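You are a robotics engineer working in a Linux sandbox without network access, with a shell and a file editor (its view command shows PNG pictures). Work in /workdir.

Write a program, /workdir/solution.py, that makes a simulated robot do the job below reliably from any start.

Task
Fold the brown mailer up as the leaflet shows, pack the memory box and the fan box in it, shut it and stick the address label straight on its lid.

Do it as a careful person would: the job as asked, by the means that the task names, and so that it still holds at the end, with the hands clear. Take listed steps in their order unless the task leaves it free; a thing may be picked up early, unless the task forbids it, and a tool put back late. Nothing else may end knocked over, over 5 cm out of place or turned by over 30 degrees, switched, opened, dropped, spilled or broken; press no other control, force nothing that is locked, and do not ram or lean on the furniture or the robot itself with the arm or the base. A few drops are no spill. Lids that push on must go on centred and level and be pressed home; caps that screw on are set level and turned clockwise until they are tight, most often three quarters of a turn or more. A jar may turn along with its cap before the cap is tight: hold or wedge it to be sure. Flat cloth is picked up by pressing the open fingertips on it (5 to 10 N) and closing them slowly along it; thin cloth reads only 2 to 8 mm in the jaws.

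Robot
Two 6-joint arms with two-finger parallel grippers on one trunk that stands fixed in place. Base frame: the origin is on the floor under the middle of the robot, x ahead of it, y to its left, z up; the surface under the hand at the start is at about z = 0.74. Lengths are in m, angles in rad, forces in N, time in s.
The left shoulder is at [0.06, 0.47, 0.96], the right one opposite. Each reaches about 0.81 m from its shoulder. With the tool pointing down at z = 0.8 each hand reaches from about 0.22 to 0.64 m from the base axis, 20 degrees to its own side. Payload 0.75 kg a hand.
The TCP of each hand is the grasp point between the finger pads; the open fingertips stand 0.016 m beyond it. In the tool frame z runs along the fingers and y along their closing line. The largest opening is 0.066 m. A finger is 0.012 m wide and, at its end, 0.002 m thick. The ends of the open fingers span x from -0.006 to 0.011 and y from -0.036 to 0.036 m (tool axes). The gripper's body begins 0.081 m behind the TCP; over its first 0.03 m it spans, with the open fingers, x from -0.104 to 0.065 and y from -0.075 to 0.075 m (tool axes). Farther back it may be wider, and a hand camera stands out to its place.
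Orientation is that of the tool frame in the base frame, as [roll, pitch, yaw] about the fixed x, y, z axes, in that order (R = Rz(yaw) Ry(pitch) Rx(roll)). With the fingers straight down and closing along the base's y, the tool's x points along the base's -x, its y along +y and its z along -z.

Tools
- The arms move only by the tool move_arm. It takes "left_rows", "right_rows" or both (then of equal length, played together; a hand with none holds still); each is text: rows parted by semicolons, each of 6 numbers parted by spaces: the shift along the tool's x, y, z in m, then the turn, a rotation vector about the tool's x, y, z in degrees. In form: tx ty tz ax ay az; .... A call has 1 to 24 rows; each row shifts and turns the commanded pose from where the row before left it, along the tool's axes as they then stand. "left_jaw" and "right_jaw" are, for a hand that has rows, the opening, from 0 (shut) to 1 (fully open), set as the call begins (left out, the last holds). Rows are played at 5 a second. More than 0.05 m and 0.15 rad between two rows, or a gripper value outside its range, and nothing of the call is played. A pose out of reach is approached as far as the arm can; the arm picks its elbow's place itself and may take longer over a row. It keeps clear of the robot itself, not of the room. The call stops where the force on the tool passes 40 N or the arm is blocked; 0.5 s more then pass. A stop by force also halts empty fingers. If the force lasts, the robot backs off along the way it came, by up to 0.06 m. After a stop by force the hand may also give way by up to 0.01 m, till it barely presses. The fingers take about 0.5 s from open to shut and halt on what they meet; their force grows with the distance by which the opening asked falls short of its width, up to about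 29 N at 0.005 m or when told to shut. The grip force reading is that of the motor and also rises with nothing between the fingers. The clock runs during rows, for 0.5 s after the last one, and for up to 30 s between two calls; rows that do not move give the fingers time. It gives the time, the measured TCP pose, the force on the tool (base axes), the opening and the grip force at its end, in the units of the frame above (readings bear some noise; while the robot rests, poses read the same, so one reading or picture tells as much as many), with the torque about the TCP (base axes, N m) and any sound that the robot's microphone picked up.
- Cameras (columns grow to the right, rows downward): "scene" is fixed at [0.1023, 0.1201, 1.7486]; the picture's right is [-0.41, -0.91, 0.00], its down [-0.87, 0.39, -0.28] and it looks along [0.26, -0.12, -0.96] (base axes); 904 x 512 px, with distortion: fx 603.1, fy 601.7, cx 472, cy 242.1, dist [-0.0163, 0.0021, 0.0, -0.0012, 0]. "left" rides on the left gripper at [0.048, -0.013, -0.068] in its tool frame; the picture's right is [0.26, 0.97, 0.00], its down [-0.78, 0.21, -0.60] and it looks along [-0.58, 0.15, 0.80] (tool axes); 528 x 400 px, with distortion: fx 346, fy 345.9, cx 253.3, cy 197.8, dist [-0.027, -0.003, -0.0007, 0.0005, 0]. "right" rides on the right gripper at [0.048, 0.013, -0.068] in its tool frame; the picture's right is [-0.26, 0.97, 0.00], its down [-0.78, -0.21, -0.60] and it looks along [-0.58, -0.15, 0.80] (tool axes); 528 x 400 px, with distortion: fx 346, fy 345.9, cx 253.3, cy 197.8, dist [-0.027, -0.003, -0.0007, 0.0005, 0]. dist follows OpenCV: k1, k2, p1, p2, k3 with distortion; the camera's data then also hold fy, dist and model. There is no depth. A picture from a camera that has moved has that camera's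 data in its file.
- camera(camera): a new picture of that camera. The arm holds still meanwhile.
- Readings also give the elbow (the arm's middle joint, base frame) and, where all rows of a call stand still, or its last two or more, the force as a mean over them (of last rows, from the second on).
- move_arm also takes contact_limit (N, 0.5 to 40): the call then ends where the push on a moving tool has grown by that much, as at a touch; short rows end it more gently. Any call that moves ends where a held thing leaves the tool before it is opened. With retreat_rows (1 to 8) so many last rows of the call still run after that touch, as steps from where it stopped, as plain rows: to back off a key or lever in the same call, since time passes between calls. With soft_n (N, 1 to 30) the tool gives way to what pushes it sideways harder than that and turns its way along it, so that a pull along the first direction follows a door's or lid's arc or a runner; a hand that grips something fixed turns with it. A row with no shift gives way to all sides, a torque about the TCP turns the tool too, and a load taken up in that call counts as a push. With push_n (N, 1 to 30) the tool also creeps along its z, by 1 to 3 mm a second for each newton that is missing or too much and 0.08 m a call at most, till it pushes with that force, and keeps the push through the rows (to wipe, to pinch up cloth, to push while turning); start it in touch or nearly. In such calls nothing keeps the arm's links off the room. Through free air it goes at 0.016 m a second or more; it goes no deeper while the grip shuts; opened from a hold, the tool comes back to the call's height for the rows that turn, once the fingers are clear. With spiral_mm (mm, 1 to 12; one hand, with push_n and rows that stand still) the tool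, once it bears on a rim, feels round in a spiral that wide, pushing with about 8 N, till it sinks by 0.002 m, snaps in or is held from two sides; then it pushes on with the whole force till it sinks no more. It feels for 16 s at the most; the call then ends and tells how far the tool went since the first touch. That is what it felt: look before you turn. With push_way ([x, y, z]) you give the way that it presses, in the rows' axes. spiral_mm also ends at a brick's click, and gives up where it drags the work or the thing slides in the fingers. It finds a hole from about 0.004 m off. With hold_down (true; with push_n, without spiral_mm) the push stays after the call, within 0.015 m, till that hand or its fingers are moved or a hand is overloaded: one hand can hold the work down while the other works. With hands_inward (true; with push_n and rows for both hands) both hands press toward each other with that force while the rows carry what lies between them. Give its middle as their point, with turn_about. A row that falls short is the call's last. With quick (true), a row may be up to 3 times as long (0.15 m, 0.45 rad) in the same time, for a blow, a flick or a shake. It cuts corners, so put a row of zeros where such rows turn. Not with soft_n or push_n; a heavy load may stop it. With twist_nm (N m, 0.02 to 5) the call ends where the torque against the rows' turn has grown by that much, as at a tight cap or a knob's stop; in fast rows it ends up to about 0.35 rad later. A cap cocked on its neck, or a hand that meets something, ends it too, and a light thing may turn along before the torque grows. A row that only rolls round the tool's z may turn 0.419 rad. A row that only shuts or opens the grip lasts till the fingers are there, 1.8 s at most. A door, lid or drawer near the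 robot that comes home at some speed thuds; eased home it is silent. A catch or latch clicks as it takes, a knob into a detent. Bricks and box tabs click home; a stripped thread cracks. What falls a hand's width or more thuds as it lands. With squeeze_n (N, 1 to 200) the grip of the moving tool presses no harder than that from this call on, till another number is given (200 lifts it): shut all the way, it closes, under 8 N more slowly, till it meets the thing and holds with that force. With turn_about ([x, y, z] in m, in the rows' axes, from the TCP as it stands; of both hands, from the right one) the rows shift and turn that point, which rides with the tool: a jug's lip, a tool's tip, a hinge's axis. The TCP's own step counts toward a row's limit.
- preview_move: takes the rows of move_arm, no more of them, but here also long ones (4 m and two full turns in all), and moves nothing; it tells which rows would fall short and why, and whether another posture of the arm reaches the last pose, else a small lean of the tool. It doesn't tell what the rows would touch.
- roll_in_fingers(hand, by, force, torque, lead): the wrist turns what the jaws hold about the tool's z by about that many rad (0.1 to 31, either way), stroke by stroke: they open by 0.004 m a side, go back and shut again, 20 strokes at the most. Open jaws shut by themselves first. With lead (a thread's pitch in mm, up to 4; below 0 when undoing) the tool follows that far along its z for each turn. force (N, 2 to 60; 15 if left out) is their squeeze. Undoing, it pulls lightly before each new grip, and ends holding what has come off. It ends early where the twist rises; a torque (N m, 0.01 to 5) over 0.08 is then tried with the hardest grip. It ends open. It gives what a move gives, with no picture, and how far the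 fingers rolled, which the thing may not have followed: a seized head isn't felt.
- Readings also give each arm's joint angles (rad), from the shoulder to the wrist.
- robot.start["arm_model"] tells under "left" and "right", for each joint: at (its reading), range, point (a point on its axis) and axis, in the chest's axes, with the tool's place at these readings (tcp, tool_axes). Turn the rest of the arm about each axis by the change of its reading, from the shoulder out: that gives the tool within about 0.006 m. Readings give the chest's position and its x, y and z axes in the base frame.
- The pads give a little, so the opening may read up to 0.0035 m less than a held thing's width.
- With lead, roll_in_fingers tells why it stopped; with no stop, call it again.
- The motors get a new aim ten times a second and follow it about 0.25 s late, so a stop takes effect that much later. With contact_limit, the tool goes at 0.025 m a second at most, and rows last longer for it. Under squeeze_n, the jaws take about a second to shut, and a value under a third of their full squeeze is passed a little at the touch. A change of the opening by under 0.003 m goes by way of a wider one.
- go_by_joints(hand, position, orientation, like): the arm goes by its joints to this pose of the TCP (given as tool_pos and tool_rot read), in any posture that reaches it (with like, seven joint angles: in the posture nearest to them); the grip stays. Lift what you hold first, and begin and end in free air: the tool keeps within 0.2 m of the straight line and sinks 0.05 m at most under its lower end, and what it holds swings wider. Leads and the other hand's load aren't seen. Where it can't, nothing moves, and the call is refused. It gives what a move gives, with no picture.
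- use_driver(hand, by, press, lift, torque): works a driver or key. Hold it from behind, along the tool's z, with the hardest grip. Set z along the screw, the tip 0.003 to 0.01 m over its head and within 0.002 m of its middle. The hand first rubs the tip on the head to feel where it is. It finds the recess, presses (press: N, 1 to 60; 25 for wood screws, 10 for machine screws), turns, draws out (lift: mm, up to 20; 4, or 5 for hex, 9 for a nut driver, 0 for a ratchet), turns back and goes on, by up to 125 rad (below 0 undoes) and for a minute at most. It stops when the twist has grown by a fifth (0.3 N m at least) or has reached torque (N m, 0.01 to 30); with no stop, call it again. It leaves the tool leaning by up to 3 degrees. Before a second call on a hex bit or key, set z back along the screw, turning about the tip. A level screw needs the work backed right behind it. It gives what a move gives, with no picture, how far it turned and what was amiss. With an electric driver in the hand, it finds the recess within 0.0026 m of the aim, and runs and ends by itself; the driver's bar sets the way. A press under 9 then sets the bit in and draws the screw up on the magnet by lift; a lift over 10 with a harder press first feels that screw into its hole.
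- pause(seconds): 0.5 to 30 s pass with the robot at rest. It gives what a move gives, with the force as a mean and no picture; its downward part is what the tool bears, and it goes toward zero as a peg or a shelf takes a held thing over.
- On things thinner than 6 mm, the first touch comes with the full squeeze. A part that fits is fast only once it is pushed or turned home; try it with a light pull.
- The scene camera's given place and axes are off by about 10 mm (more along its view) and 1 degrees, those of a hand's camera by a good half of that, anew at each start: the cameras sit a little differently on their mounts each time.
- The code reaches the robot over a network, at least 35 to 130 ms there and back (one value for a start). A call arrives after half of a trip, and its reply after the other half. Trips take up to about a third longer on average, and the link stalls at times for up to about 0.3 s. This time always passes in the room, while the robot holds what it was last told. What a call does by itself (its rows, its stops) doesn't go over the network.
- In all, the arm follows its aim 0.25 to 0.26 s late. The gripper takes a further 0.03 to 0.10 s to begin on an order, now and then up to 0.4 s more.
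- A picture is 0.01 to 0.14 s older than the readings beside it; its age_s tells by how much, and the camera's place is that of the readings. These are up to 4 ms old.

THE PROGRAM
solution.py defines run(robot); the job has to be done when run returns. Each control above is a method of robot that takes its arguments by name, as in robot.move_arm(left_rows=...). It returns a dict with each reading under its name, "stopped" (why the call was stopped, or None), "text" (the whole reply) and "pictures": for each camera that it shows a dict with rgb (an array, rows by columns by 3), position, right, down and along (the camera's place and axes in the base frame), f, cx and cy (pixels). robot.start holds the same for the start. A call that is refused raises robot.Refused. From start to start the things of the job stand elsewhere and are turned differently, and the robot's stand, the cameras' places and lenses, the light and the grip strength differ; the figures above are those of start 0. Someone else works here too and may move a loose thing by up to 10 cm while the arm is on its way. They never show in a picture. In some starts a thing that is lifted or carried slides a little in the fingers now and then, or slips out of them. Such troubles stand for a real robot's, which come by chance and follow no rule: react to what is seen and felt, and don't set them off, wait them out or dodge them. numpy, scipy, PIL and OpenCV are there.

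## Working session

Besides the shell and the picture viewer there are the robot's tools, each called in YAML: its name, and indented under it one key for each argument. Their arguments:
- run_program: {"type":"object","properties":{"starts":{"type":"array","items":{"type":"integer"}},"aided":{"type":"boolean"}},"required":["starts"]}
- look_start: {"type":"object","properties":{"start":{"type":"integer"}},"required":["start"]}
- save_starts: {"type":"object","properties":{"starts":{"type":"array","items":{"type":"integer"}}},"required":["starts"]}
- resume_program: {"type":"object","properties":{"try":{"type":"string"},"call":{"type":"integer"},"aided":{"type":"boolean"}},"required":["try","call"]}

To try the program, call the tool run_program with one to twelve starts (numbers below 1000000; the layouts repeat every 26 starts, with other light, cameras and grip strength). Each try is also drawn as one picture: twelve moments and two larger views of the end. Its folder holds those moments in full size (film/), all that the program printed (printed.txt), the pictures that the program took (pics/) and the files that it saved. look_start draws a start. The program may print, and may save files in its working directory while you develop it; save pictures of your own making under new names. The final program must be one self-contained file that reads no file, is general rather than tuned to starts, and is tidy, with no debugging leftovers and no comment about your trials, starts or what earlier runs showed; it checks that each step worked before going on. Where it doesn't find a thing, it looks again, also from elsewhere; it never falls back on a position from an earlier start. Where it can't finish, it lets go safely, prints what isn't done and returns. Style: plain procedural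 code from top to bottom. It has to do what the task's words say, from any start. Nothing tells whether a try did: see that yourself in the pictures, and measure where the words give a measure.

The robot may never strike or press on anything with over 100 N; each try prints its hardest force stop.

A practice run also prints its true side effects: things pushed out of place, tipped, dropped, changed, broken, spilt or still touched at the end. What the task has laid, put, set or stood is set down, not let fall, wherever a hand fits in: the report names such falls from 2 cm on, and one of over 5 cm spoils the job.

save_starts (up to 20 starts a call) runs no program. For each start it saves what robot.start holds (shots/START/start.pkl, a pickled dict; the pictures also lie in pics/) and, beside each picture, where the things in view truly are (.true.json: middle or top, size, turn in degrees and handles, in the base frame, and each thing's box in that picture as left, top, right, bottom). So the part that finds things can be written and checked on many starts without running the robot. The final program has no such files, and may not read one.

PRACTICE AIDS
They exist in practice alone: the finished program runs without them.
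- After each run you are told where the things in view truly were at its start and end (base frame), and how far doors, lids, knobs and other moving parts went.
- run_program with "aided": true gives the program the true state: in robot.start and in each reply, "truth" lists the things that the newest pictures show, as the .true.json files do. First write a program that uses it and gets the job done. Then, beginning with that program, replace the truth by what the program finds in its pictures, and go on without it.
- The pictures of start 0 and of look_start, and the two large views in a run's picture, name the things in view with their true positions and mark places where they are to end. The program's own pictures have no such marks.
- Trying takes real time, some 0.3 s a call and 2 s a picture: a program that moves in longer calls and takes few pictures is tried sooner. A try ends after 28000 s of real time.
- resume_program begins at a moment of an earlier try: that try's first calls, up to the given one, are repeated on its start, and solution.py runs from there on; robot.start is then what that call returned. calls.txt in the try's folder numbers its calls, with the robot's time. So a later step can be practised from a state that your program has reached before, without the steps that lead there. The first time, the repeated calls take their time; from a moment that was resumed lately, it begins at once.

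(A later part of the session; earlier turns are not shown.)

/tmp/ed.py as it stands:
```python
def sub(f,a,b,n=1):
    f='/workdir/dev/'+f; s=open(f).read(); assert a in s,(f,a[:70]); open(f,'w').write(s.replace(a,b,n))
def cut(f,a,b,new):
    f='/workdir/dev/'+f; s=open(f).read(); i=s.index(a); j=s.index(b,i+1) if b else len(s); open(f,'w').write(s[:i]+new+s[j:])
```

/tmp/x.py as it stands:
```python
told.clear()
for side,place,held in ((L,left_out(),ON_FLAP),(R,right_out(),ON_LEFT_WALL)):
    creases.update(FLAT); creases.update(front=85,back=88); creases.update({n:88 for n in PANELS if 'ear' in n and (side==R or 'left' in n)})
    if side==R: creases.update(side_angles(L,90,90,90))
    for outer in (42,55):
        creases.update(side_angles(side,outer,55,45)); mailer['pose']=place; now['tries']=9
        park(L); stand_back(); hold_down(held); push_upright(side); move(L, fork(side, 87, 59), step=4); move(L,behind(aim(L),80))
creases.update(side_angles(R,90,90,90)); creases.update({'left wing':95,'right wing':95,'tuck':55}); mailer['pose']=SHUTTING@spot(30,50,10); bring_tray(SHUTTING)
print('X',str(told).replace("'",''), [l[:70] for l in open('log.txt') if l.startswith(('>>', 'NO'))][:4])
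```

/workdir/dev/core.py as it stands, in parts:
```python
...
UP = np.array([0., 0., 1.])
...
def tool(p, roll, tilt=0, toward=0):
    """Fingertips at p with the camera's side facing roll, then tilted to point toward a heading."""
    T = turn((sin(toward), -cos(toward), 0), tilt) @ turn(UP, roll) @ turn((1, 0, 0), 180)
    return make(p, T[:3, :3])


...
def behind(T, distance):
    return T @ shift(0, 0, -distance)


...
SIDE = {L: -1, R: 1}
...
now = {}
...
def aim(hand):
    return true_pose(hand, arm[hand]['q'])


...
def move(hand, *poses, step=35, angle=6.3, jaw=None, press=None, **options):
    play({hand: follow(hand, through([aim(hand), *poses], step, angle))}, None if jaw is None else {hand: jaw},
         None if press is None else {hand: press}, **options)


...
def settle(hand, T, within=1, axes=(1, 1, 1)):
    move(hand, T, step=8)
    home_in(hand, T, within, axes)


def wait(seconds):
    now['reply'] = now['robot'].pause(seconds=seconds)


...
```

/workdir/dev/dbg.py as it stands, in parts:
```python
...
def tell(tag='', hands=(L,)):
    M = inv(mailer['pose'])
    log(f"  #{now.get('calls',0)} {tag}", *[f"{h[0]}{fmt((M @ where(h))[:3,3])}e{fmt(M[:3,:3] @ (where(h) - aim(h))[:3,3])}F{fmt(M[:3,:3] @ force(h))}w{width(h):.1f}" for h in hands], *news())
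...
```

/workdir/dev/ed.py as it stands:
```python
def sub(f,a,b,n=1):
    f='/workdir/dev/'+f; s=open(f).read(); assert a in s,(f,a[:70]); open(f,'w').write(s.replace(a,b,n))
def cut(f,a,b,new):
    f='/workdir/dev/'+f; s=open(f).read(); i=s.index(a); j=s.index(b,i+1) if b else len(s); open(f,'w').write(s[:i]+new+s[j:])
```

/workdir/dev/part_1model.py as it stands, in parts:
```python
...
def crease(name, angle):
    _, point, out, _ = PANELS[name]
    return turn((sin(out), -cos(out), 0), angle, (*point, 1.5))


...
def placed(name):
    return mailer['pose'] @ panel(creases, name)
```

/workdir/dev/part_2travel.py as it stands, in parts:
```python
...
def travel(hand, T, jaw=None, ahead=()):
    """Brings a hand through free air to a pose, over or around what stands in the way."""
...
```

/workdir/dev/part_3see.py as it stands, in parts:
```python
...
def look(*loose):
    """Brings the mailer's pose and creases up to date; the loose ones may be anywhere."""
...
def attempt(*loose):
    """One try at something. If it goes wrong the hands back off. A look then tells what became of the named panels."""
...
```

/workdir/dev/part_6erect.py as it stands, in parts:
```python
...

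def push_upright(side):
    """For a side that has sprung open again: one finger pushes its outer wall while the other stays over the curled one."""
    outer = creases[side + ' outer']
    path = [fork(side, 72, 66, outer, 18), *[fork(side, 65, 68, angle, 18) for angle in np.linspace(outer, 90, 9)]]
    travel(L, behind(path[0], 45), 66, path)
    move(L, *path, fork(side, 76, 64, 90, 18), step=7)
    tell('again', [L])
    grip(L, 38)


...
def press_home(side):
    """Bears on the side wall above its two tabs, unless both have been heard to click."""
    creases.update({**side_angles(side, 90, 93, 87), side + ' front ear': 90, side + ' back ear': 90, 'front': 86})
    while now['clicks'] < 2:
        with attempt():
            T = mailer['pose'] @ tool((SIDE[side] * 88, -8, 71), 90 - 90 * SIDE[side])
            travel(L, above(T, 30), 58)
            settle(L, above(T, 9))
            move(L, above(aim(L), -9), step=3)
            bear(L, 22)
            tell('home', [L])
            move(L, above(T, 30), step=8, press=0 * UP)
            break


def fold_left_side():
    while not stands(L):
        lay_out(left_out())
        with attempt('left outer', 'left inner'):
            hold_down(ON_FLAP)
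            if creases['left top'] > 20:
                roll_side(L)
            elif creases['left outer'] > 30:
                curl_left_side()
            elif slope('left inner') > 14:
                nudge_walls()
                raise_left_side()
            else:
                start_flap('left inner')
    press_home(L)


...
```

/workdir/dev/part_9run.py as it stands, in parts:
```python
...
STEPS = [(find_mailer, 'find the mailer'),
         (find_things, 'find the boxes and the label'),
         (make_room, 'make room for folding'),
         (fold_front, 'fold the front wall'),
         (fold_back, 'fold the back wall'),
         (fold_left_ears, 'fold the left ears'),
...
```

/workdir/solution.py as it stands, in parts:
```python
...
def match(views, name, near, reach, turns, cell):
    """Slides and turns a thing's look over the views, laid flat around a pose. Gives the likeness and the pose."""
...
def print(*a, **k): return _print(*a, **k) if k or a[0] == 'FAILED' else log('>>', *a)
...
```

```bash
cd /workdir; head -36 runs/072_start155/log.txt | cut -c1-150
```

```text
  #393 again l(-77,0,64)e(-1,0,0)F(1,-5,1)w66.2 b=83 lfe=86 lo=75 lt=38 li=69
  #396 narrow l(-84,0,46)e(1,0,0)F(-1,-0,4)w21.3 lfe=89 lbe=89 lo=90 lt=55 li=101
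  #398 forked l(-76,1,21)e(1,1,0)F(-1,0,4)w38.4
  #400 pinched l(-89,-1,22)e(1,-1,-1)F(3,-4,1)w8.1 lt=62 li=118
  #402 drawn l(-89,-1,15)e(2,-1,2)F(2,1,16)w8.9
  #404 pinched l(-89,-1,23)e(1,-1,-1)F(0,0,1)w8.1
  #406 drawn l(-89,-0,14)e(3,-0,1)F(1,-0,17)w8.6
  #408 pinched l(-88,-1,24)e(2,-1,0)F(-1,-1,0)w8.3
  #410 drawn l(-89,-1,19)e(3,-1,6)F(3,-4,27)w8.3
#418 look 0.82 0.8s moved (0.1,-0.5,-0.0) err (-0.5,0.8,0.2)t0 lo=50 li=56 
  #421 again l(-77,1,65)e(-1,1,1)F(2,-5,2)w66.1 lfe=86 lbe=86 lo=74 lt=38 li=71
  #424 narrow l(-84,0,47)e(1,0,1)F(-0,-2,4)w19.4 lfe=90 lbe=90 lo=90 lt=55 li=104
  #426 forked l(-76,0,21)e(1,0,0)F(0,1,4)w38.1 lt=52 li=100
  #428 pinched l(-89,-1,21)e(1,-1,-2)F(2,-5,2)w8.2 lt=60 li=119
  #430 drawn l(-89,-0,15)e(2,-0,2)F(1,-2,19)w8.8
  #432 pinched l(-89,-1,23)e(1,-1,-1)F(1,-0,1)w7.9
  #434 drawn l(-89,-1,15)e(3,-1,2)F(1,-0,20)w8.7
  #436 pinched l(-89,1,25)e(1,1,1)F(-0,3,1)w8.0
  #438 drawn l(-89,1,20)e(3,1,7)F(3,-5,28)w8.1
#447 look 0.81 0.8s moved (0.1,-1.1,0.2) err (-0.3,-0.3,0.4)t0 lo=50 li=54 
  #449 again l(-77,-0,64)e(-1,-0,0)F(2,-6,2)w65.8 lfe=86 lbe=86 lo=75 lt=38 li=72
  #452 narrow l(-84,-0,46)e(1,-0,0)F(-0,-1,4)w21.1 lfe=89 lo=89 lt=53 li=104
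  #454 forked l(-75,-0,22)e(2,-0,1)F(1,1,3)w37.9 li=100
  #456 pinched l(-89,-2,22)e(1,-2,-1)F(2,-6,2)w8.3 lbe=90 lt=60 li=120
  #458 drawn l(-89,-2,14)e(2,-2,1)F(1,-1,17)w8.6
  #460 pinched l(-89,-2,23)e(1,-2,-1)F(1,-2,0)w8.3
  #462 drawn l(-89,-1,15)e(3,-1,2)F(2,-2,20)w8.6
  #464 pinched l(-89,-1,24)e(1,-1,-0)F(-1,1,0)w8.1
  #466 drawn l(-90,0,19)e(2,0,6)F(2,-3,28)w8.2
#474 look 0.86 0.8s moved (-0.3,0.6,-0.1) err (-0.6,0.3,0.3)t0 lo=49 li=54 
  #477 again l(-76,0,65)e(-0,0,1)F(2,-6,3)w66.1 lfe=86 lbe=86 lo=76 lt=38 li=72
  #480 narrow l(-84,1,48)e(1,1,2)F(-0,1,5)w20.7 lfe=90 lbe=90 lo=90 lt=54 li=101
  #482 forked l(-76,0,22)e(1,0,1)F(-1,1,3)w38.3
  #484 pinched l(-89,-1,23)e(1,-1,-0)F(2,-6,2)w8.0 lt=60 li=120
  #486 drawn l(-89,-1,15)e(2,-1,2)F(2,0,17)w8.6
  #488 pinched l(-89,-1,24)e(1,-1,0)F(1,-2,-0)w8.1
```

```bash
cd /workdir/dev && cat > _e.py <<'E'
from ed import *
f='part_6erect.py'
sub(f,'''def push_upright(side):''','''def press_ridge(side):
    """The ends of both fingers press the narrow top of a side square to its outer wall."""
    T = placed(side + ' outer') @ crease(side + ' outer', -90) @ tool((SIDE[side] * 88.5, -8, 71), 90 - 90 * SIDE[side])
    travel(L, behind(T, 30), 58)
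    settle(L, behind(T, 11))
    move(L, behind(aim(L), -11), step=3)
    move(L, *[aim(L)] * 3, press=22 * T[:3, 2])
    tell('ridge', [L])
    wait(5)
    move(L, behind(T, 30), step=8, press=0 * UP)


def push_upright(side):''')
sub(f,"""    else:
        push_upright(side)""","""    else:
        press_ridge(side)
        look(side + ' outer', side + ' inner')
        push_upright(side)""")
cut(f,"    while now['clicks'] < 2:","def fold_left_side","""    if now['clicks'] < 2:
        with attempt():
            press_ridge(side)


""")
E
python3 _e.py && cd .. && cat > dev/extra.py <<'E'
_fls = fold_left_side
def fold_left_side():
    now['tries'] = 2; _fls()
STEPS[6] = (fold_left_side, '')
E
dev/b - && sed -i 's/push_upright(side);/press_ridge(side); push_upright(side);/' /tmp/x.py && sed -i 's/now\[.tries.\] = 2/now["tries"] = 2 + 9 * MOCK/' dev/extra.py && dev/b - && dev/m "5 25" F X; dev/b fold_left_side 071_start155:at390
```

```text
04:00:17
04:00:17
25  910/ 13 {drag: 30, sets: rm310,30,90 lm441,399,-71 rf310,30,90 lf441,399,-71 }
X {l:push_upright: {beyond: 1}} []
5  912/ 14 {drag: 30, l:push_round<fold_ear: {beyond: 0}, sets: rm310,30,90 lm441,399,-71 rf310,30,90 lf441,399,-71 , r:take_box<bring_box: {feeder: 2}}
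X {l:push_upright: {beyond: 1}} []
04:00:33runs/071_start155/state_at390.pkl clock 780.5 ['389', '780.4', 's']
```

resume_program:
  try: "071_start155"
  call: 390
  aided: true

```text
start 155: the program ran to its end; ended at 877 s after 49 calls; force stops 0; side effects: mailer right inner is still touched; picture: runs/073_start155/film.png
truly, at the start (base frame, m): brown mailer middle [0.404, 0.244, 0.741], turned -95.0 degrees; memory box middle [0.479, -0.156, 0.748], turned 93.0 degrees; brown mailer inside top [0.408, 0.244, 0.743], turned -95.0 degrees; fan box middle [0.366, -0.147, 0.751], turned 158.0 degrees; address label middle [0.395, -0.305, 0.815], turned -93.0 degrees; brown mailer front wall middle [0.314, 0.251, 0.741], turned to 0.0 degrees (shut 90.0, open 0.0); brown mailer right outer wall middle [0.393, 0.117, 0.741], turned to -0.0 degrees (shut 90.0, open 0.0); brown mailer right inner wall middle [0.387, 0.043, 0.741], turned to 0.0 degrees (shut 90.0, open 0.0); brown mailer back wall middle [0.494, 0.237, 0.741], turned to -0.0 degrees (shut 90.0, open 0.0); brown mailer right wall top middle [0.39, 0.08, 0.741], turned to 0.0 degrees (shut 90.0, open 0.0); label feeder middle [0.42, -0.306, 0.777], turned -93.0 degrees; brown mailer right back ear middle [0.483, 0.122, 0.741], turned to 0.0 degrees (shut 90.0, open 0.0); brown mailer left front ear middle [0.325, 0.366, 0.741], turned to -0.0 degrees (shut 90.0, open 0.0); brown mailer left outer wall middle [0.414, 0.371, 0.741], turned to -0.0 degrees (shut 90.0, open 0.0); brown mailer left back ear middle [0.502, 0.351, 0.741], turned to 0.0 degrees (shut 90.0, open 0.0); brown mailer left wall top middle [0.417, 0.408, 0.741], turned to 0.0 degrees (shut 90.0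, open 0.0)
truly, at the end (base frame, m): brown mailer middle [0.411, 0.249, 0.742], turned -122.0 degrees; memory box middle [0.479, -0.156, 0.748], turned 93.0 degrees; brown mailer inside top [0.415, 0.247, 0.743], turned -122.0 degrees; fan box middle [0.366, -0.147, 0.751], turned 158.0 degrees; address label middle [0.395, -0.305, 0.815], turned -93.0 degrees; brown mailer right inner wall middle [0.305, 0.078, 0.741], turned to 0.3 degrees (shut 90.0, open 0.0); brown mailer left wall top middle [0.459, 0.326, 0.81], turned to 84.0 degrees (shut 90.0, open 0.0); brown mailer right wall top middle [0.324, 0.109, 0.741], turned to -0.3 degrees (shut 90.0, open 0.0); brown mailer left lid wing middle [0.527, 0.303, 0.864], turned to 0.6 degrees (shut 90.0, open 0.0); brown mailer left inner wall middle [0.457, 0.322, 0.777], turned to 95.3 degrees (shut 90.0, open 0.0); brown mailer left outer wall middle [0.461, 0.329, 0.776], turned to 89.6 degrees (shut 90.0, open 0.0); brown mailer left front ear middle [0.429, 0.344, 0.777], turned to 89.4 degrees (shut 90.0, open 0.0); brown mailer right outer wall middle [0.344, 0.141, 0.742], turned to -0.0 degrees (shut 90.0, open 0.0); brown mailer left back ear middle [0.489, 0.307, 0.777], turned to 89.4 degrees (shut 90.0, open 0.0); brown mailer lid middle [0.471, 0.212, 0.864], turned to 0.1 degrees (shut 90.0, open 0.0); brown mailer right front ear middle [0.298, 0.184, 0.774], turned to -4.3 degrees (shut 90.0, open 0.0)
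truly, parts that move: brown mailer front wall turns from 90 (shut) to 0 (open) degrees: 0 at the start, 0 to 83.5 on the way, 83.5 at the end; brown mailer right outer wall turns from 90 (shut) to 0 (open) degrees: -0 at the start, -0.7 to 0.6 on the way, -0 at the end; brown mailer right inner wall turns from 90 (shut) to 0 (open) degrees: 0 at the start, 0 to 0.3 on the way, 0.3 at the end; brown mailer back wall turns from 90 (shut) to 0 (open) degrees: -0 at the start, -0 to 83.1 on the way, 82.8 at the end; brown mailer right wall top turns from 90 (shut) to 0 (open) degrees: 0 at the start, -0.3 to 0.2 on the way, -0.3 at the end; brown mailer right back ear turns from 90 (shut) to 0 (open) degrees: 0 at the start, -5.2 to 0 on the way, -5.1 at the end; brown mailer left front ear turns from 90 (shut) to 0 (open) degrees: -0 at the start, -0 to 90.8 on the way, 89.4 at the end; brown mailer left outer wall turns from 90 (shut) to 0 (open) degrees: -0 at the start, -0 to 90.2 on the way, 89.6 at the end
```

```bash
cd /workdir; head -30 runs/073_start155/log.txt | cut -c1-150
```

```text
  #394 ridge l(-131,-7,59)e(3,1,1)F(-19,-2,21)w58.1 f=82 b=83 lfe=89 lo=52 lt=87
#402 look 0.86 1.1s moved (0.6,0.1,-0.2) err (-0.3,0.0,0.1)t0 lo=51 li=41 
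  #404 again l(-76,0,64)e(0,0,-0)F(2,-5,1)w66.0 lo=75 lt=51 li=55
  #407 narrow l(-84,1,46)e(1,1,-0)F(-0,-0,4)w19.6 lbe=90 lo=90 lt=70 li=89
  #409 forked l(-76,-1,21)e(1,-1,0)F(-1,0,4)w38.4 li=84
  #411 pinched l(-89,-2,21)e(1,-2,-2)F(2,-7,2)w8.4 li=111
  #413 drawn l(-89,-1,13)e(2,-1,-0)F(1,2,17)w8.5 li=108
  #415 pinched l(-90,1,25)e(0,1,1)F(0,1,0)w8.4
  #417 drawn l(-90,1,15)e(2,1,2)F(1,3,17)w8.5 lt=76
  #419 pinched l(-90,-1,24)e(-0,-1,0)F(-1,0,0)w8.7
  #421 drawn l(-91,0,22)e(1,0,9)F(3,-9,30)w8.2 li=103
#430 look 0.83 1.2s moved (-0.9,0.1,-0.1) err (0.1,-0.1,0.0)t0 lo=90 li=65/102 BAD
  !! 436 {'heard': 'click, click'}
  #436 ridge l(-88,-7,72)e(0,-1,1)F(-2,-1,22)w57.7 lt=80 li=99
MARK fold_left_side 439 clock 877 cpu 4 pics 52
```

```bash
cd /workdir && rm dev/extra.py && cat > dev/final <<'E'
#!/usr/bin/env python3
# final [out]: builds the program without the debugging calls
import ast, glob, re, sys
src = ''.join(open(f).read() for f in ['/workdir/dev/core.py'] + sorted(glob.glob('/workdir/dev/part_*.py')))
src = ''.join(l for l in src.splitlines(True) if not re.match(r'\s*(tell|log|keep|seen_thing)\(', l))
tree = ast.parse(src)
names = {n.id for n in ast.walk(tree) if isinstance(n, ast.Name) and isinstance(n.ctx, ast.Load)}
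bound = {n.id for n in ast.walk(tree) if isinstance(n, ast.Name) and isinstance(n.ctx, ast.Store)} | {n.arg for n in ast.walk(tree) if isinstance(n, ast.arg)}
top = {n.name for n in ast.walk(tree) if isinstance(n, (ast.FunctionDef, ast.ClassDef))} | {(n.asname or n.name) for n in ast.walk(tree) if isinstance(n, ast.alias)}
import builtins
print('undefined', names - bound - top - set(dir(builtins)), 'unused', (top | bound) - names - {'run', '_'}, 'lines', src.count('\n'), 'long', sum(len(l) > 125 for l in src.splitlines()))
open(sys.argv[1] if sys.argv[1:] else '/workdir/solution.py', 'w').write(src)
E
chmod +x dev/final; dev/final /tmp/final.py; dev/b - && dev/m all F | grep -v "^[0-9]* *[0-9]*/ [0-9]* {\(drag: [0-9]*, \)\?sets: [^:]*\(, drag: [0-9]*\)\?}$" | sed 's/sets: [^:]* ,//' | cut -c1-200
```

```text
undefined set() unused {'force'} lines 2188 long 7
04:02:53
1  937/ 13 {SWEPT fold_front: {leaflet: 5}, drag: 96, sets: rm310,30,90 lm441,399,-71 rf310,30,90 lf441,399,-71 }
4  923/ 16 { SWEPT fold_front: {leaflet: 8}, drag: 192}
5  912/ 17 {drag: 30, l:push_round<fold_ear: {beyond: 0},  r:take_box<bring_box: {feeder: 2}}
9  911/ 17 { drag: 42, r:take_box<bring_box: {feeder: 1}}
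14  917/ 14 {SWEPT fold_front: {leaflet: 5}, drag: 110, sets: rm310,30,90 lm441,399,-71 rf310,30,90 lf441,399,-71 }
```

run_program:
  starts: [156,157,158,165,166,167,168,177,178,179,180,181]
  aided: true

```text
start 156: the program ran to its end; ended at 1740 s after 936 calls; force stops 1, the hardest at 40 N; side effects: none; picture: runs/074_start156/film.png
truly, at the start (base frame, m): brown mailer middle [0.372, 0.244, 0.741], turned -90.0 degrees; memory box middle [0.349, -0.075, 0.748], turned 179.0 degrees; brown mailer inside top [0.376, 0.244, 0.743], turned -90.0 degrees; fan box middle [0.486, -0.017, 0.751], turned 91.0 degrees; address label middle [0.357, -0.228, 0.815], turned -115.0 degrees; brown mailer right inner wall middle [0.373, 0.042, 0.741], turned to 0.0 degrees (shut 90.0, open 0.0); label feeder middle [0.381, -0.24, 0.777], turned -115.0 degrees; brown mailer right wall top middle [0.373, 0.079, 0.741], turned to 0.0 degrees (shut 90.0, open 0.0); brown mailer back wall middle [0.463, 0.244, 0.741], turned to -0.0 degrees (shut 90.0, open 0.0); brown mailer left outer wall middle [0.372, 0.371, 0.741], turned to -0.0 degrees (shut 90.0, open 0.0); brown mailer left back ear middle [0.461, 0.359, 0.741], turned to 0.0 degrees (shut 90.0, open 0.0); brown mailer front wall middle [0.282, 0.243, 0.741], turned to 0.0 degrees (shut 90.0, open 0.0); brown mailer right outer wall middle [0.373, 0.116, 0.741], turned to -0.0 degrees (shut 90.0, open 0.0); brown mailer left wall top middle [0.372, 0.408, 0.741], turned to 0.0 degrees (shut 90.0, open 0.0); brown mailer left front ear middle [0.283, 0.358, 0.741], turned to -0.0 degrees (shut 90.0, open 0.0); brown mailer right front ear middle [0.284, 0.128, 0.741], turned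 to -0.0 degrees (shut 90.0, open 0.0)
truly, at the end (base frame, m): address label middle [0.383, 0.147, 0.809], turned -76.0 degrees; brown mailer lid middle [0.382, 0.164, 0.807], turned to 91.3 degrees (shut 90.0, open 0.0); brown mailer right wall top middle [0.403, 0.076, 0.809], turned to 91.3 degrees (shut 90.0, open 0.0); brown mailer right lid wing middle [0.402, 0.087, 0.782], turned to 95.0 degrees (shut 90.0, open 0.0); brown mailer left wall top middle [0.359, 0.251, 0.81], turned to 88.8 degrees (shut 90.0, open 0.0); brown mailer tuck flap middle [0.329, 0.15, 0.774], turned to 88.2 degrees (shut 90.0, open 0.0); brown mailer front wall middle [0.323, 0.149, 0.775], turned to 84.6 degrees (shut 90.0, open 0.0); brown mailer right inner wall middle [0.402, 0.08, 0.776], turned to 88.1 degrees (shut 90.0, open 0.0); brown mailer right front ear middle [0.37, 0.068, 0.776], turned to 89.5 degrees (shut 90.0, open 0.0); brown mailer right outer wall middle [0.404, 0.073, 0.776], turned to 89.6 degrees (shut 90.0, open 0.0); brown mailer back wall middle [0.435, 0.177, 0.776], turned to 91.1 degrees (shut 90.0, open 0.0); brown mailer left lid wing middle [0.363, 0.242, 0.782], turned to 94.5 degrees (shut 90.0, open 0.0); label feeder middle [0.381, -0.24, 0.777], turned -115.0 degrees; brown mailer left inner wall middle [0.36, 0.247, 0.776], turned to 90.6 degrees (shut 90.0, open 0.0); brown mailer left front ear middle [0.326, 0.243, 0.776], turned to 89.5 degrees (shut 90.0, open 0.0); brown mailer left outer wall middle [0.358, 0.254, 0.776], turned to 89.6 degrees (shut 90.0, open 0.0)
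truly, parts that move: brown mailer right inner wall turns from 90 (shut) to 0 (open) degrees: 0 at the start, -0.1 to 111.7 on the way, 88.1 at the end; brown mailer right wall top turns from 90 (shut) to 0 (open) degrees: 0 at the start, -0.7 to 92.4 on the way, 91.3 at the end; brown mailer back wall turns from 90 (shut) to 0 (open) degrees: -0 at the start, -0.1 to 141.4 on the way, 91.1 at the end; brown mailer left outer wall turns from 90 (shut) to 0 (open) degrees: -0 at the start, -1 to 90.4 on the way, 89.6 at the end; brown mailer left back ear turns from 90 (shut) to 0 (open) degrees: 0 at the start, -10.9 to 146.3 on the way, 89.5 at the end; brown mailer front wall turns from 90 (shut) to 0 (open) degrees: 0 at the start, 0 to 144.8 on the way, 84.6 at the end; brown mailer right outer wall turns from 90 (shut) to 0 (open) degrees: -0 at the start, -1.5 to 90.5 on the way, 89.6 at the end; brown mailer left wall top turns from 90 (shut) to 0 (open) degrees: 0 at the start, -1.1 to 93.3 on the way, 88.8 at the end

start 157: the program ran to its end; ended at 1077 s after 512 calls; force stops 0; side effects: none; picture: runs/074_start157/film.png
truly, at the start (base frame, m): brown mailer middle [0.364, 0.248, 0.741], turned -72.0 degrees; memory box middle [0.339, -0.088, 0.748], turned -11.0 degrees; brown mailer inside top [0.368, 0.249, 0.743], turned -72.0 degrees; fan box middle [0.404, -0.174, 0.751], turned 10.0 degrees; address label middle [0.389, -0.307, 0.815], turned -99.0 degrees; brown mailer right outer wall middle [0.404, 0.127, 0.741], turned to -0.0 degrees (shut 90.0, open 0.0); brown mailer right wall top middle [0.416, 0.091, 0.741], turned to 0.0 degrees (shut 90.0, open 0.0); brown mailer right front ear middle [0.316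, 0.11, 0.741], turned to -0.0 degrees (shut 90.0, open 0.0); brown mailer right back ear middle [0.485, 0.167, 0.741], turned to 0.0 degrees (shut 90.0, open 0.0); brown mailer front wall middle [0.278, 0.219, 0.741], turned to 0.0 degrees (shut 90.0, open 0.0); brown mailer right inner wall middle [0.428, 0.056, 0.741], turned to 0.0 degrees (shut 90.0, open 0.0); brown mailer back wall middle [0.45, 0.276, 0.741], turned to -0.0 degrees (shut 90.0, open 0.0); brown mailer right lid wing middle [0.568, 0.203, 0.741], turned to 0.0 degrees (shut 90.0, open 0.0); brown mailer lid middle [0.534, 0.304, 0.741], turned to -0.0 degrees (shut 90.0, open 0.0); brown mailer left outer wall middle [0.324, 0.368, 0.741], turned to -0.0 degrees (shut 90.0, open 0.0); brown mailer left front ear middle [0.243, 0.328, 0.741], turned to -0.0 degrees (shut 90.0, open 0.0)
truly, at the end (base frame, m): brown mailer middle [0.451, 0.226, 0.741], turned -92.0 degrees; memory box middle [0.339, -0.088, 0.748], turned -11.0 degrees; brown mailer inside top [0.455, 0.226, 0.743], turned -92.0 degrees; fan box middle [0.404, -0.174, 0.751], turned 10.0 degrees; address label middle [0.389, -0.307, 0.815], turned -99.0 degrees; brown mailer tuck flap middle [0.522, 0.224, 0.949], turned to 0.2 degrees (shut 90.0, open 0.0); brown mailer lid middle [0.516, 0.224, 0.864], turned to -0.1 degrees (shut 90.0, open 0.0); label feeder middle [0.414, -0.311, 0.777], turned -99.0 degrees; brown mailer right lid wing middle [0.513, 0.117, 0.864], turned to 0.2 degrees (shut 90.0, open 0.0); brown mailer left lid wing middle [0.52, 0.331, 0.864], turned to 0.4 degrees (shut 90.0, open 0.0); brown mailer left wall top middle [0.454, 0.316, 0.81], turned to 82.0 degrees (shut 90.0, open 0.0); brown mailer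 back wall middle [0.51, 0.224, 0.776], turned to 85.9 degrees (shut 90.0, open 0.0); brown mailer front wall middle [0.391, 0.228, 0.775], turned to 84.1 degrees (shut 90.0, open 0.0); brown mailer left inner wall middle [0.454, 0.312, 0.777], turned to 97.3 degrees (shut 90.0, open 0.0); brown mailer left back ear middle [0.488, 0.315, 0.776], turned to 89.5 degrees (shut 90.0, open 0.0); brown mailer left outer wall middle [0.454, 0.32, 0.776], turned to 89.6 degrees (shut 90.0, open 0.0)
truly, parts that move: brown mailer right outer wall turns from 90 (shut) to 0 (open) degrees: -0 at the start, -3 to 1.7 on the way, 0 at the end; brown mailer right wall top turns from 90 (shut) to 0 (open) degrees: 0 at the start, -0.6 to 2.3 on the way, -0.4 at the end; brown mailer right front ear turns from 90 (shut) to 0 (open) degrees: -0 at the start, -17.3 to 0.1 on the way, -5.2 at the end; brown mailer right back ear turns from 90 (shut) to 0 (open) degrees: 0 at the start, -22.4 to 0.4 on the way, -18.6 at the end; brown mailer front wall turns from 90 (shut) to 0 (open) degrees: 0 at the start, 0 to 144.3 on the way, 84.1 at the end; brown mailer right inner wall turns from 90 (shut) to 0 (open) degrees: 0 at the start, 0 to 3.1 on the way, 0.4 at the end; brown mailer back wall turns from 90 (shut) to 0 (open) degrees: -0 at the start, -0.1 to 150.9 on the way, 85.9 at the end; brown mailer right lid wing turns from 90 (shut) to 0 (open) degrees: 0 at the start, 0 to 0.3 on the way, 0.2 at the end
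FAILED fold_right_ears

start 158: the program ran to its end; ended at 1739 s after 855 calls; force stops 0; side effects: none; picture: runs/074_start158/film.png
truly, at the start (base frame, m): brown mailer middle [0.467, 0.465, 0.741], turned -115.0 degrees; memory box middle [0.49, 0.183, 0.748], turned 59.0 degrees; brown mailer inside top [0.471, 0.463, 0.743], turned -115.0 degrees; fan box middle [0.455, 0.036, 0.751], turned 28.0 degrees; address label middle [0.409, -0.125, 0.815], turned -90.0 degrees; brown mailer right front ear middle [0.338, 0.398, 0.741], turned to -0.0 degrees (shut 90.0, open 0.0); label feeder middle [0.435, -0.125, 0.777], turned -90.0 degrees; brown mailer right wall top middle [0.398, 0.315, 0.741], turned to 0.0 degrees (shut 90.0, open 0.0); brown mailer right outer wall middle [0.414, 0.349, 0.741], turned to -0.0 degrees (shut 90.0, open 0.0); brown mailer right inner wall middle [0.382, 0.282, 0.741], turned to 0.0 degrees (shut 90.0, open 0.0); brown mailer front wall middle [0.385, 0.503, 0.741], turned to 0.0 degrees (shut 90.0, open 0.0); brown mailer right back ear middle [0.5, 0.323, 0.741], turned to 0.0 degrees (shut 90.0, open 0.0); brown mailer back wall middle [0.549, 0.426, 0.741], turned to -0.0 degrees (shut 90.0, open 0.0); brown mailer right lid wing middle [0.585, 0.292, 0.741], turned to 0.0 degrees (shut 90.0, open 0.0); brown mailer left front ear middle [0.435, 0.607, 0.741], turned to -0.0 degrees (shut 90.0, open 0.0); brown mailer left outer wall middle [0.521, 0.58, 0.741], turned to -0.0 degrees (shut 90.0, open 0.0)
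truly, at the end (base frame, m): fan box middle [0.207, 0.238, 0.036], turned -113.0 degrees; address label middle [0.409, -0.125, 0.815], turned -90.0 degrees; label feeder middle [0.435, -0.125, 0.777], turned -90.0 degrees; mailer leaflet middle [0.73, -0.036, 0.873], turned -90.0 degrees
truly, parts that move: brown mailer right front ear turns from 90 (shut) to 0 (open) degrees: -0 at the start, -25.8 to 147.6 on the way, 90.7 at the end; brown mailer right wall top turns from 90 (shut) to 0 (open) degrees: 0 at the start, -0.7 to 94.9 on the way, 94.1 at the end; brown mailer right outer wall turns from 90 (shut) to 0 (open) degrees: -0 at the start, -2.6 to 90.4 on the way, 90.4 at the end; brown mailer right inner wall turns from 90 (shut) to 0 (open) degrees: 0 at the start, 0 to 110.1 on the way, 85.5 at the end; brown mailer front wall turns from 90 (shut) to 0 (open) degrees: 0 at the start, 0 to 147.4 on the way, 85.2 at the end; brown mailer right back ear turns from 90 (shut) to 0 (open) degrees: 0 at the start, -18.8 to 144.4 on the way, 90.8 at the end; brown mailer back wall turns from 90 (shut) to 0 (open) degrees: -0 at the start, -0.3 to 150.9 on the way, 86.6 at the end; brown mailer right lid wing turns from 90 (shut) to 0 (open) degrees: 0 at the start, 0 to 160.1 on the way, 91.6 at the end
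FAILED shut

start 165: the program ran to its end; ended at 1647 s after 845 calls; force stops 0; side effects: none; picture: runs/074_start165/film.png
truly, at the start (base frame, m): brown mailer middle [0.406, 0.35, 0.741], turned -65.0 degrees; memory box middle [0.517, -0.026, 0.748], turned -107.0 degrees; brown mailer inside top [0.41, 0.352, 0.743], turned -65.0 degrees; fan box middle [0.379, 0.068, 0.751], turned -88.0 degrees; address label middle [0.401, -0.208, 0.815], turned -73.0 degrees; brown mailer back wall middle [0.488, 0.389, 0.741], turned to -0.0 degrees (shut 90.0, open 0.0); brown mailer right back ear middle [0.536, 0.284, 0.741], turned to 0.0 degrees (shut 90.0, open 0.0); brown mailer lid middle [0.569, 0.427, 0.741], turned to -0.0 degrees (shut 90.0, open 0.0); brown mailer left back ear middle [0.438, 0.492, 0.741], turned to 0.0 degrees (shut 90.0, open 0.0); brown mailer right outer wall middle [0.46, 0.235, 0.741], turned to -0.0 degrees (shut 90.0, open 0.0); brown mailer right lid wing middle [0.614, 0.329, 0.741], turned to 0.0 degrees (shut 90.0, open 0.0); brown mailer left outer wall middle [0.352, 0.466, 0.741], turned to -0.0 degrees (shut 90.0, open 0.0); brown mailer front wall middle [0.324, 0.312, 0.741], turned to 0.0 degrees (shut 90.0, open 0.0); brown mailer right wall top middle [0.476, 0.201, 0.741], turned to 0.0 degrees (shut 90.0, open 0.0); brown mailer left lid wing middle [0.523, 0.524, 0.741], turned to 0.0 degrees (shut 90.0, open 0.0); brown mailer right front ear middle [0.374, 0.208, 0.741], turned to -0.0 degrees (shut 90.0, open 0.0)
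truly, at the end (base frame, m): address label middle [0.387, 0.152, 0.809], turned -75.0 degrees; brown mailer lid middle [0.38, 0.171, 0.807], turned to 92.7 degrees (shut 90.0, open 0.0); brown mailer right wall top middle [0.403, 0.084, 0.809], turned to 94.1 degrees (shut 90.0, open 0.0); brown mailer left wall top middle [0.353, 0.257, 0.809], turned to 91.2 degrees (shut 90.0, open 0.0); brown mailer tuck flap middle [0.327, 0.155, 0.774], turned to 86.6 degrees (shut 90.0, open 0.0); brown mailer front wall middle [0.321, 0.153, 0.775], turned to 85.1 degrees (shut 90.0, open 0.0); brown mailer right lid wing middle [0.404, 0.093, 0.782], turned to 91.6 degrees (shut 90.0, open 0.0); brown mailer left lid wing middle [0.359, 0.248, 0.782], turned to 93.8 degrees (shut 90.0, open 0.0); brown mailer back wall middle [0.433, 0.186, 0.776], turned to 89.7 degrees (shut 90.0, open 0.0); brown mailer right inner wall middle [0.402, 0.087, 0.776], turned to 85.3 degrees (shut 90.0, open 0.0); brown mailer right front ear middle [0.371, 0.074, 0.776], turned to 89.5 degrees (shut 90.0, open 0.0); brown mailer left inner wall middle [0.354, 0.253, 0.776], turned to 88.2 degrees (shut 90.0, open 0.0); brown mailer left front ear middle [0.32, 0.247, 0.776], turned to 89.5 degrees (shut 90.0, open 0.0); brown mailer right outer wall middle [0.404, 0.08, 0.776], turned to 89.6 degrees (shut 90.0, open 0.0); brown mailer left outer wall middle [0.352, 0.26, 0.776], turned to 89.6 degrees (shut 90.0, open 0.0); label feeder middle [0.426, -0.201, 0.777], turned -73.0 degrees
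truly, parts that move: brown mailer back wall turns from 90 (shut) to 0 (open) degrees: -0 at the start, -0.1 to 148.6 on the way, 89.7 at the end; brown mailer right back ear turns from 90 (shut) to 0 (open) degrees: 0 at the start, -29.1 to 138.6 on the way, 89.5 at the end; brown mailer lid turns from 90 (shut) to 0 (open) degrees: -0 at the start, -3 to 92.9 on the way, 92.7 at the end; brown mailer left back ear turns from 90 (shut) to 0 (open) degrees: 0 at the start, -29.1 to 141.7 on the way, 89.5 at the end; brown mailer right outer wall turns from 90 (shut) to 0 (open) degrees: -0 at the start, -0.8 to 90.4 on the way, 89.6 at the end; brown mailer right lid wing turns from 90 (shut) to 0 (open) degrees: 0 at the start, -1.3 to 160.6 on the way, 91.6 at the end; brown mailer left outer wall turns from 90 (shut) to 0 (open) degrees: -0 at the start, -0.4 to 90.5 on the way, 89.6 at the end; brown mailer front wall turns from 90 (shut) to 0 (open) degrees: 0 at the start, 0 to 145.2 on the way, 85.1 at the end

start 166: the program ran to its end; ended at 1811 s after 940 calls; force stops 0; side effects: none; picture: runs/074_start166/film.png
truly, at the start (base frame, m): brown mailer middle [0.4, 0.376, 0.741], turned -106.0 degrees; memory box middle [0.443, 0.029, 0.748], turned 96.0 degrees; brown mailer inside top [0.404, 0.375, 0.743], turned -106.0 degrees; fan box middle [0.33, 0.029, 0.751], turned 84.0 degrees; address label middle [0.406, -0.157, 0.815], turned -91.0 degrees; brown mailer left front ear middle [0.346, 0.511, 0.741], turned to -0.0 degrees (shut 90.0, open 0.0); brown mailer front wall middle [0.313, 0.401, 0.741], turned to 0.0 degrees (shut 90.0, open 0.0); brown mailer left outer wall middle [0.435, 0.499, 0.741], turned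 to -0.0 degrees (shut 90.0, open 0.0); brown mailer left wall top middle [0.445, 0.535, 0.741], turned to 0.0 degrees (shut 90.0, open 0.0); brown mailer left inner wall middle [0.455, 0.57, 0.741], turned to 0.0 degrees (shut 90.0, open 0.0); brown mailer left back ear middle [0.517, 0.462, 0.741], turned to 0.0 degrees (shut 90.0, open 0.0); brown mailer back wall middle [0.487, 0.351, 0.741], turned to -0.0 degrees (shut 90.0, open 0.0); brown mailer right front ear middle [0.283, 0.29, 0.741], turned to -0.0 degrees (shut 90.0, open 0.0); label feeder middle [0.432, -0.158, 0.777], turned -91.0 degrees; brown mailer right outer wall middle [0.365, 0.254, 0.741], turned to -0.0 degrees (shut 90.0, open 0.0); brown mailer right inner wall middle [0.345, 0.182, 0.741], turned to 0.0 degrees (shut 90.0, open 0.0)
truly, at the end (base frame, m): brown mailer middle [0.389, 0.17, 0.741], turned -71.0 degrees; address label middle [0.396, 0.149, 0.809], turned -71.0 degrees; brown mailer lid middle [0.393, 0.171, 0.807], turned to 94.9 degrees (shut 90.0, open 0.0); brown mailer left wall top middle [0.36, 0.255, 0.809], turned to 92.8 degrees (shut 90.0, open 0.0); brown mailer right wall top middle [0.418, 0.084, 0.809], turned to 94.7 degrees (shut 90.0, open 0.0); brown mailer back wall middle [0.444, 0.188, 0.776], turned to 87.5 degrees (shut 90.0, open 0.0); brown mailer left lid wing middle [0.368, 0.248, 0.782], turned to 93.4 degrees (shut 90.0, open 0.0); brown mailer right lid wing middle [0.421, 0.094, 0.782], turned to 89.1 degrees (shut 90.0, open 0.0); brown mailer tuck flap middle [0.34, 0.153, 0.774], turned to 84.2 degrees (shut 90.0, open 0.0); brown mailer front wall middle [0.333, 0.151, 0.775], turned to 85.3 degrees (shut 90.0, open 0.0); brown mailer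 left inner wall middle [0.361, 0.252, 0.776], turned to 86.6 degrees (shut 90.0, open 0.0); brown mailer right inner wall middle [0.417, 0.088, 0.775], turned to 84.7 degrees (shut 90.0, open 0.0); brown mailer left back ear middle [0.391, 0.266, 0.775], turned to 89.5 degrees (shut 90.0, open 0.0); brown mailer right back ear middle [0.449, 0.095, 0.775], turned to 89.5 degrees (shut 90.0, open 0.0); brown mailer left outer wall middle [0.359, 0.258, 0.776], turned to 89.6 degrees (shut 90.0, open 0.0); brown mailer right outer wall middle [0.419, 0.081, 0.776], turned to 89.6 degrees (shut 90.0, open 0.0)
truly, parts that move: brown mailer left front ear turns from 90 (shut) to 0 (open) degrees: -0 at the start, -16.9 to 138.8 on the way, 89.5 at the end; brown mailer front wall turns from 90 (shut) to 0 (open) degrees: 0 at the start, 0 to 144.1 on the way, 85.3 at the end; brown mailer left outer wall turns from 90 (shut) to 0 (open) degrees: -0 at the start, -0.7 to 90.4 on the way, 89.6 at the end; brown mailer left wall top turns from 90 (shut) to 0 (open) degrees: 0 at the start, -1 to 95.3 on the way, 92.8 at the end; brown mailer left inner wall turns from 90 (shut) to 0 (open) degrees: 0 at the start, 0 to 111 on the way, 86.6 at the end; brown mailer left back ear turns from 90 (shut) to 0 (open) degrees: 0 at the start, -41.7 to 146.7 on the way, 89.5 at the end; brown mailer back wall turns from 90 (shut) to 0 (open) degrees: -0 at the start, -0.1 to 151.6 on the way, 87.5 at the end; brown mailer right front ear turns from 90 (shut) to 0 (open) degrees: -0 at the start, -16.9 to 153.9 on the way, 89.5 at the end

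start 167: the program ran to its end; ended at 1541 s after 784 calls; force stops 0; side effects: none; picture: runs/074_start167/film.png
truly, at the start (base frame, m): brown mailer middle [0.388, 0.398, 0.741], turned -84.0 degrees; memory box middle [0.396, 0.076, 0.748], turned -2.0 degrees; brown mailer inside top [0.392, 0.399, 0.743], turned -84.0 degrees; fan box middle [0.319, -0.003, 0.751], turned -7.0 degrees; address label middle [0.411, -0.163, 0.815], turned -78.0 degrees; label feeder middle [0.436, -0.158, 0.777], turned -78.0 degrees; brown mailer front wall middle [0.299, 0.389, 0.741], turned to 0.0 degrees (shut 90.0, open 0.0); brown mailer left front ear middle [0.288, 0.504, 0.741], turned to -0.0 degrees (shut 90.0, open 0.0); brown mailer left outer wall middle [0.376, 0.525, 0.741], turned to -0.0 degrees (shut 90.0, open 0.0); brown mailer left wall top middle [0.372, 0.562, 0.741], turned to 0.0 degrees (shut 90.0, open 0.0); brown mailer right inner wall middle [0.409, 0.198, 0.741], turned to 0.0 degrees (shut 90.0, open 0.0); brown mailer back wall middle [0.479, 0.407, 0.741], turned to -0.0 degrees (shut 90.0, open 0.0); brown mailer left back ear middle [0.466, 0.522, 0.741], turned to 0.0 degrees (shut 90.0, open 0.0); brown mailer left inner wall middle [0.368, 0.599, 0.741], turned to 0.0 degrees (shut 90.0, open 0.0); brown mailer right front ear middle [0.311, 0.275, 0.741], turned to -0.0 degrees (shut 90.0, open 0.0); brown mailer right wall top middle [0.405, 0.234, 0.741], turned to 0.0 degrees (shut 90.0, open 0.0)
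truly, at the end (base frame, m): address label middle [0.397, 0.14, 0.809], turned -74.0 degrees; brown mailer lid middle [0.393, 0.163, 0.807], turned to 92.4 degrees (shut 90.0, open 0.0); brown mailer right wall top middle [0.416, 0.076, 0.809], turned to 93.2 degrees (shut 90.0, open 0.0); brown mailer left wall top middle [0.367, 0.25, 0.809], turned to 92.2 degrees (shut 90.0, open 0.0); brown mailer tuck flap middle [0.34, 0.149, 0.774], turned to 87.0 degrees (shut 90.0, open 0.0); brown mailer front wall middle [0.334, 0.147, 0.775], turned to 85.2 degrees (shut 90.0, open 0.0); brown mailer right lid wing middle [0.416, 0.085, 0.782], turned to 91.5 degrees (shut 90.0, open 0.0); brown mailer back wall middle [0.446, 0.178, 0.776], turned to 90.0 degrees (shut 90.0, open 0.0); brown mailer right inner wall middle [0.415, 0.08, 0.776], turned to 86.2 degrees (shut 90.0, open 0.0); brown mailer right front ear middle [0.383, 0.067, 0.776], turned to 89.5 degrees (shut 90.0, open 0.0); brown mailer right outer wall middle [0.417, 0.073, 0.776], turned to 89.6 degrees (shut 90.0, open 0.0); brown mailer left inner wall middle [0.368, 0.246, 0.776], turned to 87.2 degrees (shut 90.0, open 0.0); brown mailer left front ear middle [0.334, 0.24, 0.776], turned to 89.5 degrees (shut 90.0, open 0.0); brown mailer left outer wall middle [0.366, 0.253, 0.776], turned to 89.6 degrees (shut 90.0, open 0.0); label feeder middle [0.436, -0.158, 0.777], turned -78.0 degrees; mailer leaflet middle [0.63, -0.033, 0.873], turned -89.0 degrees
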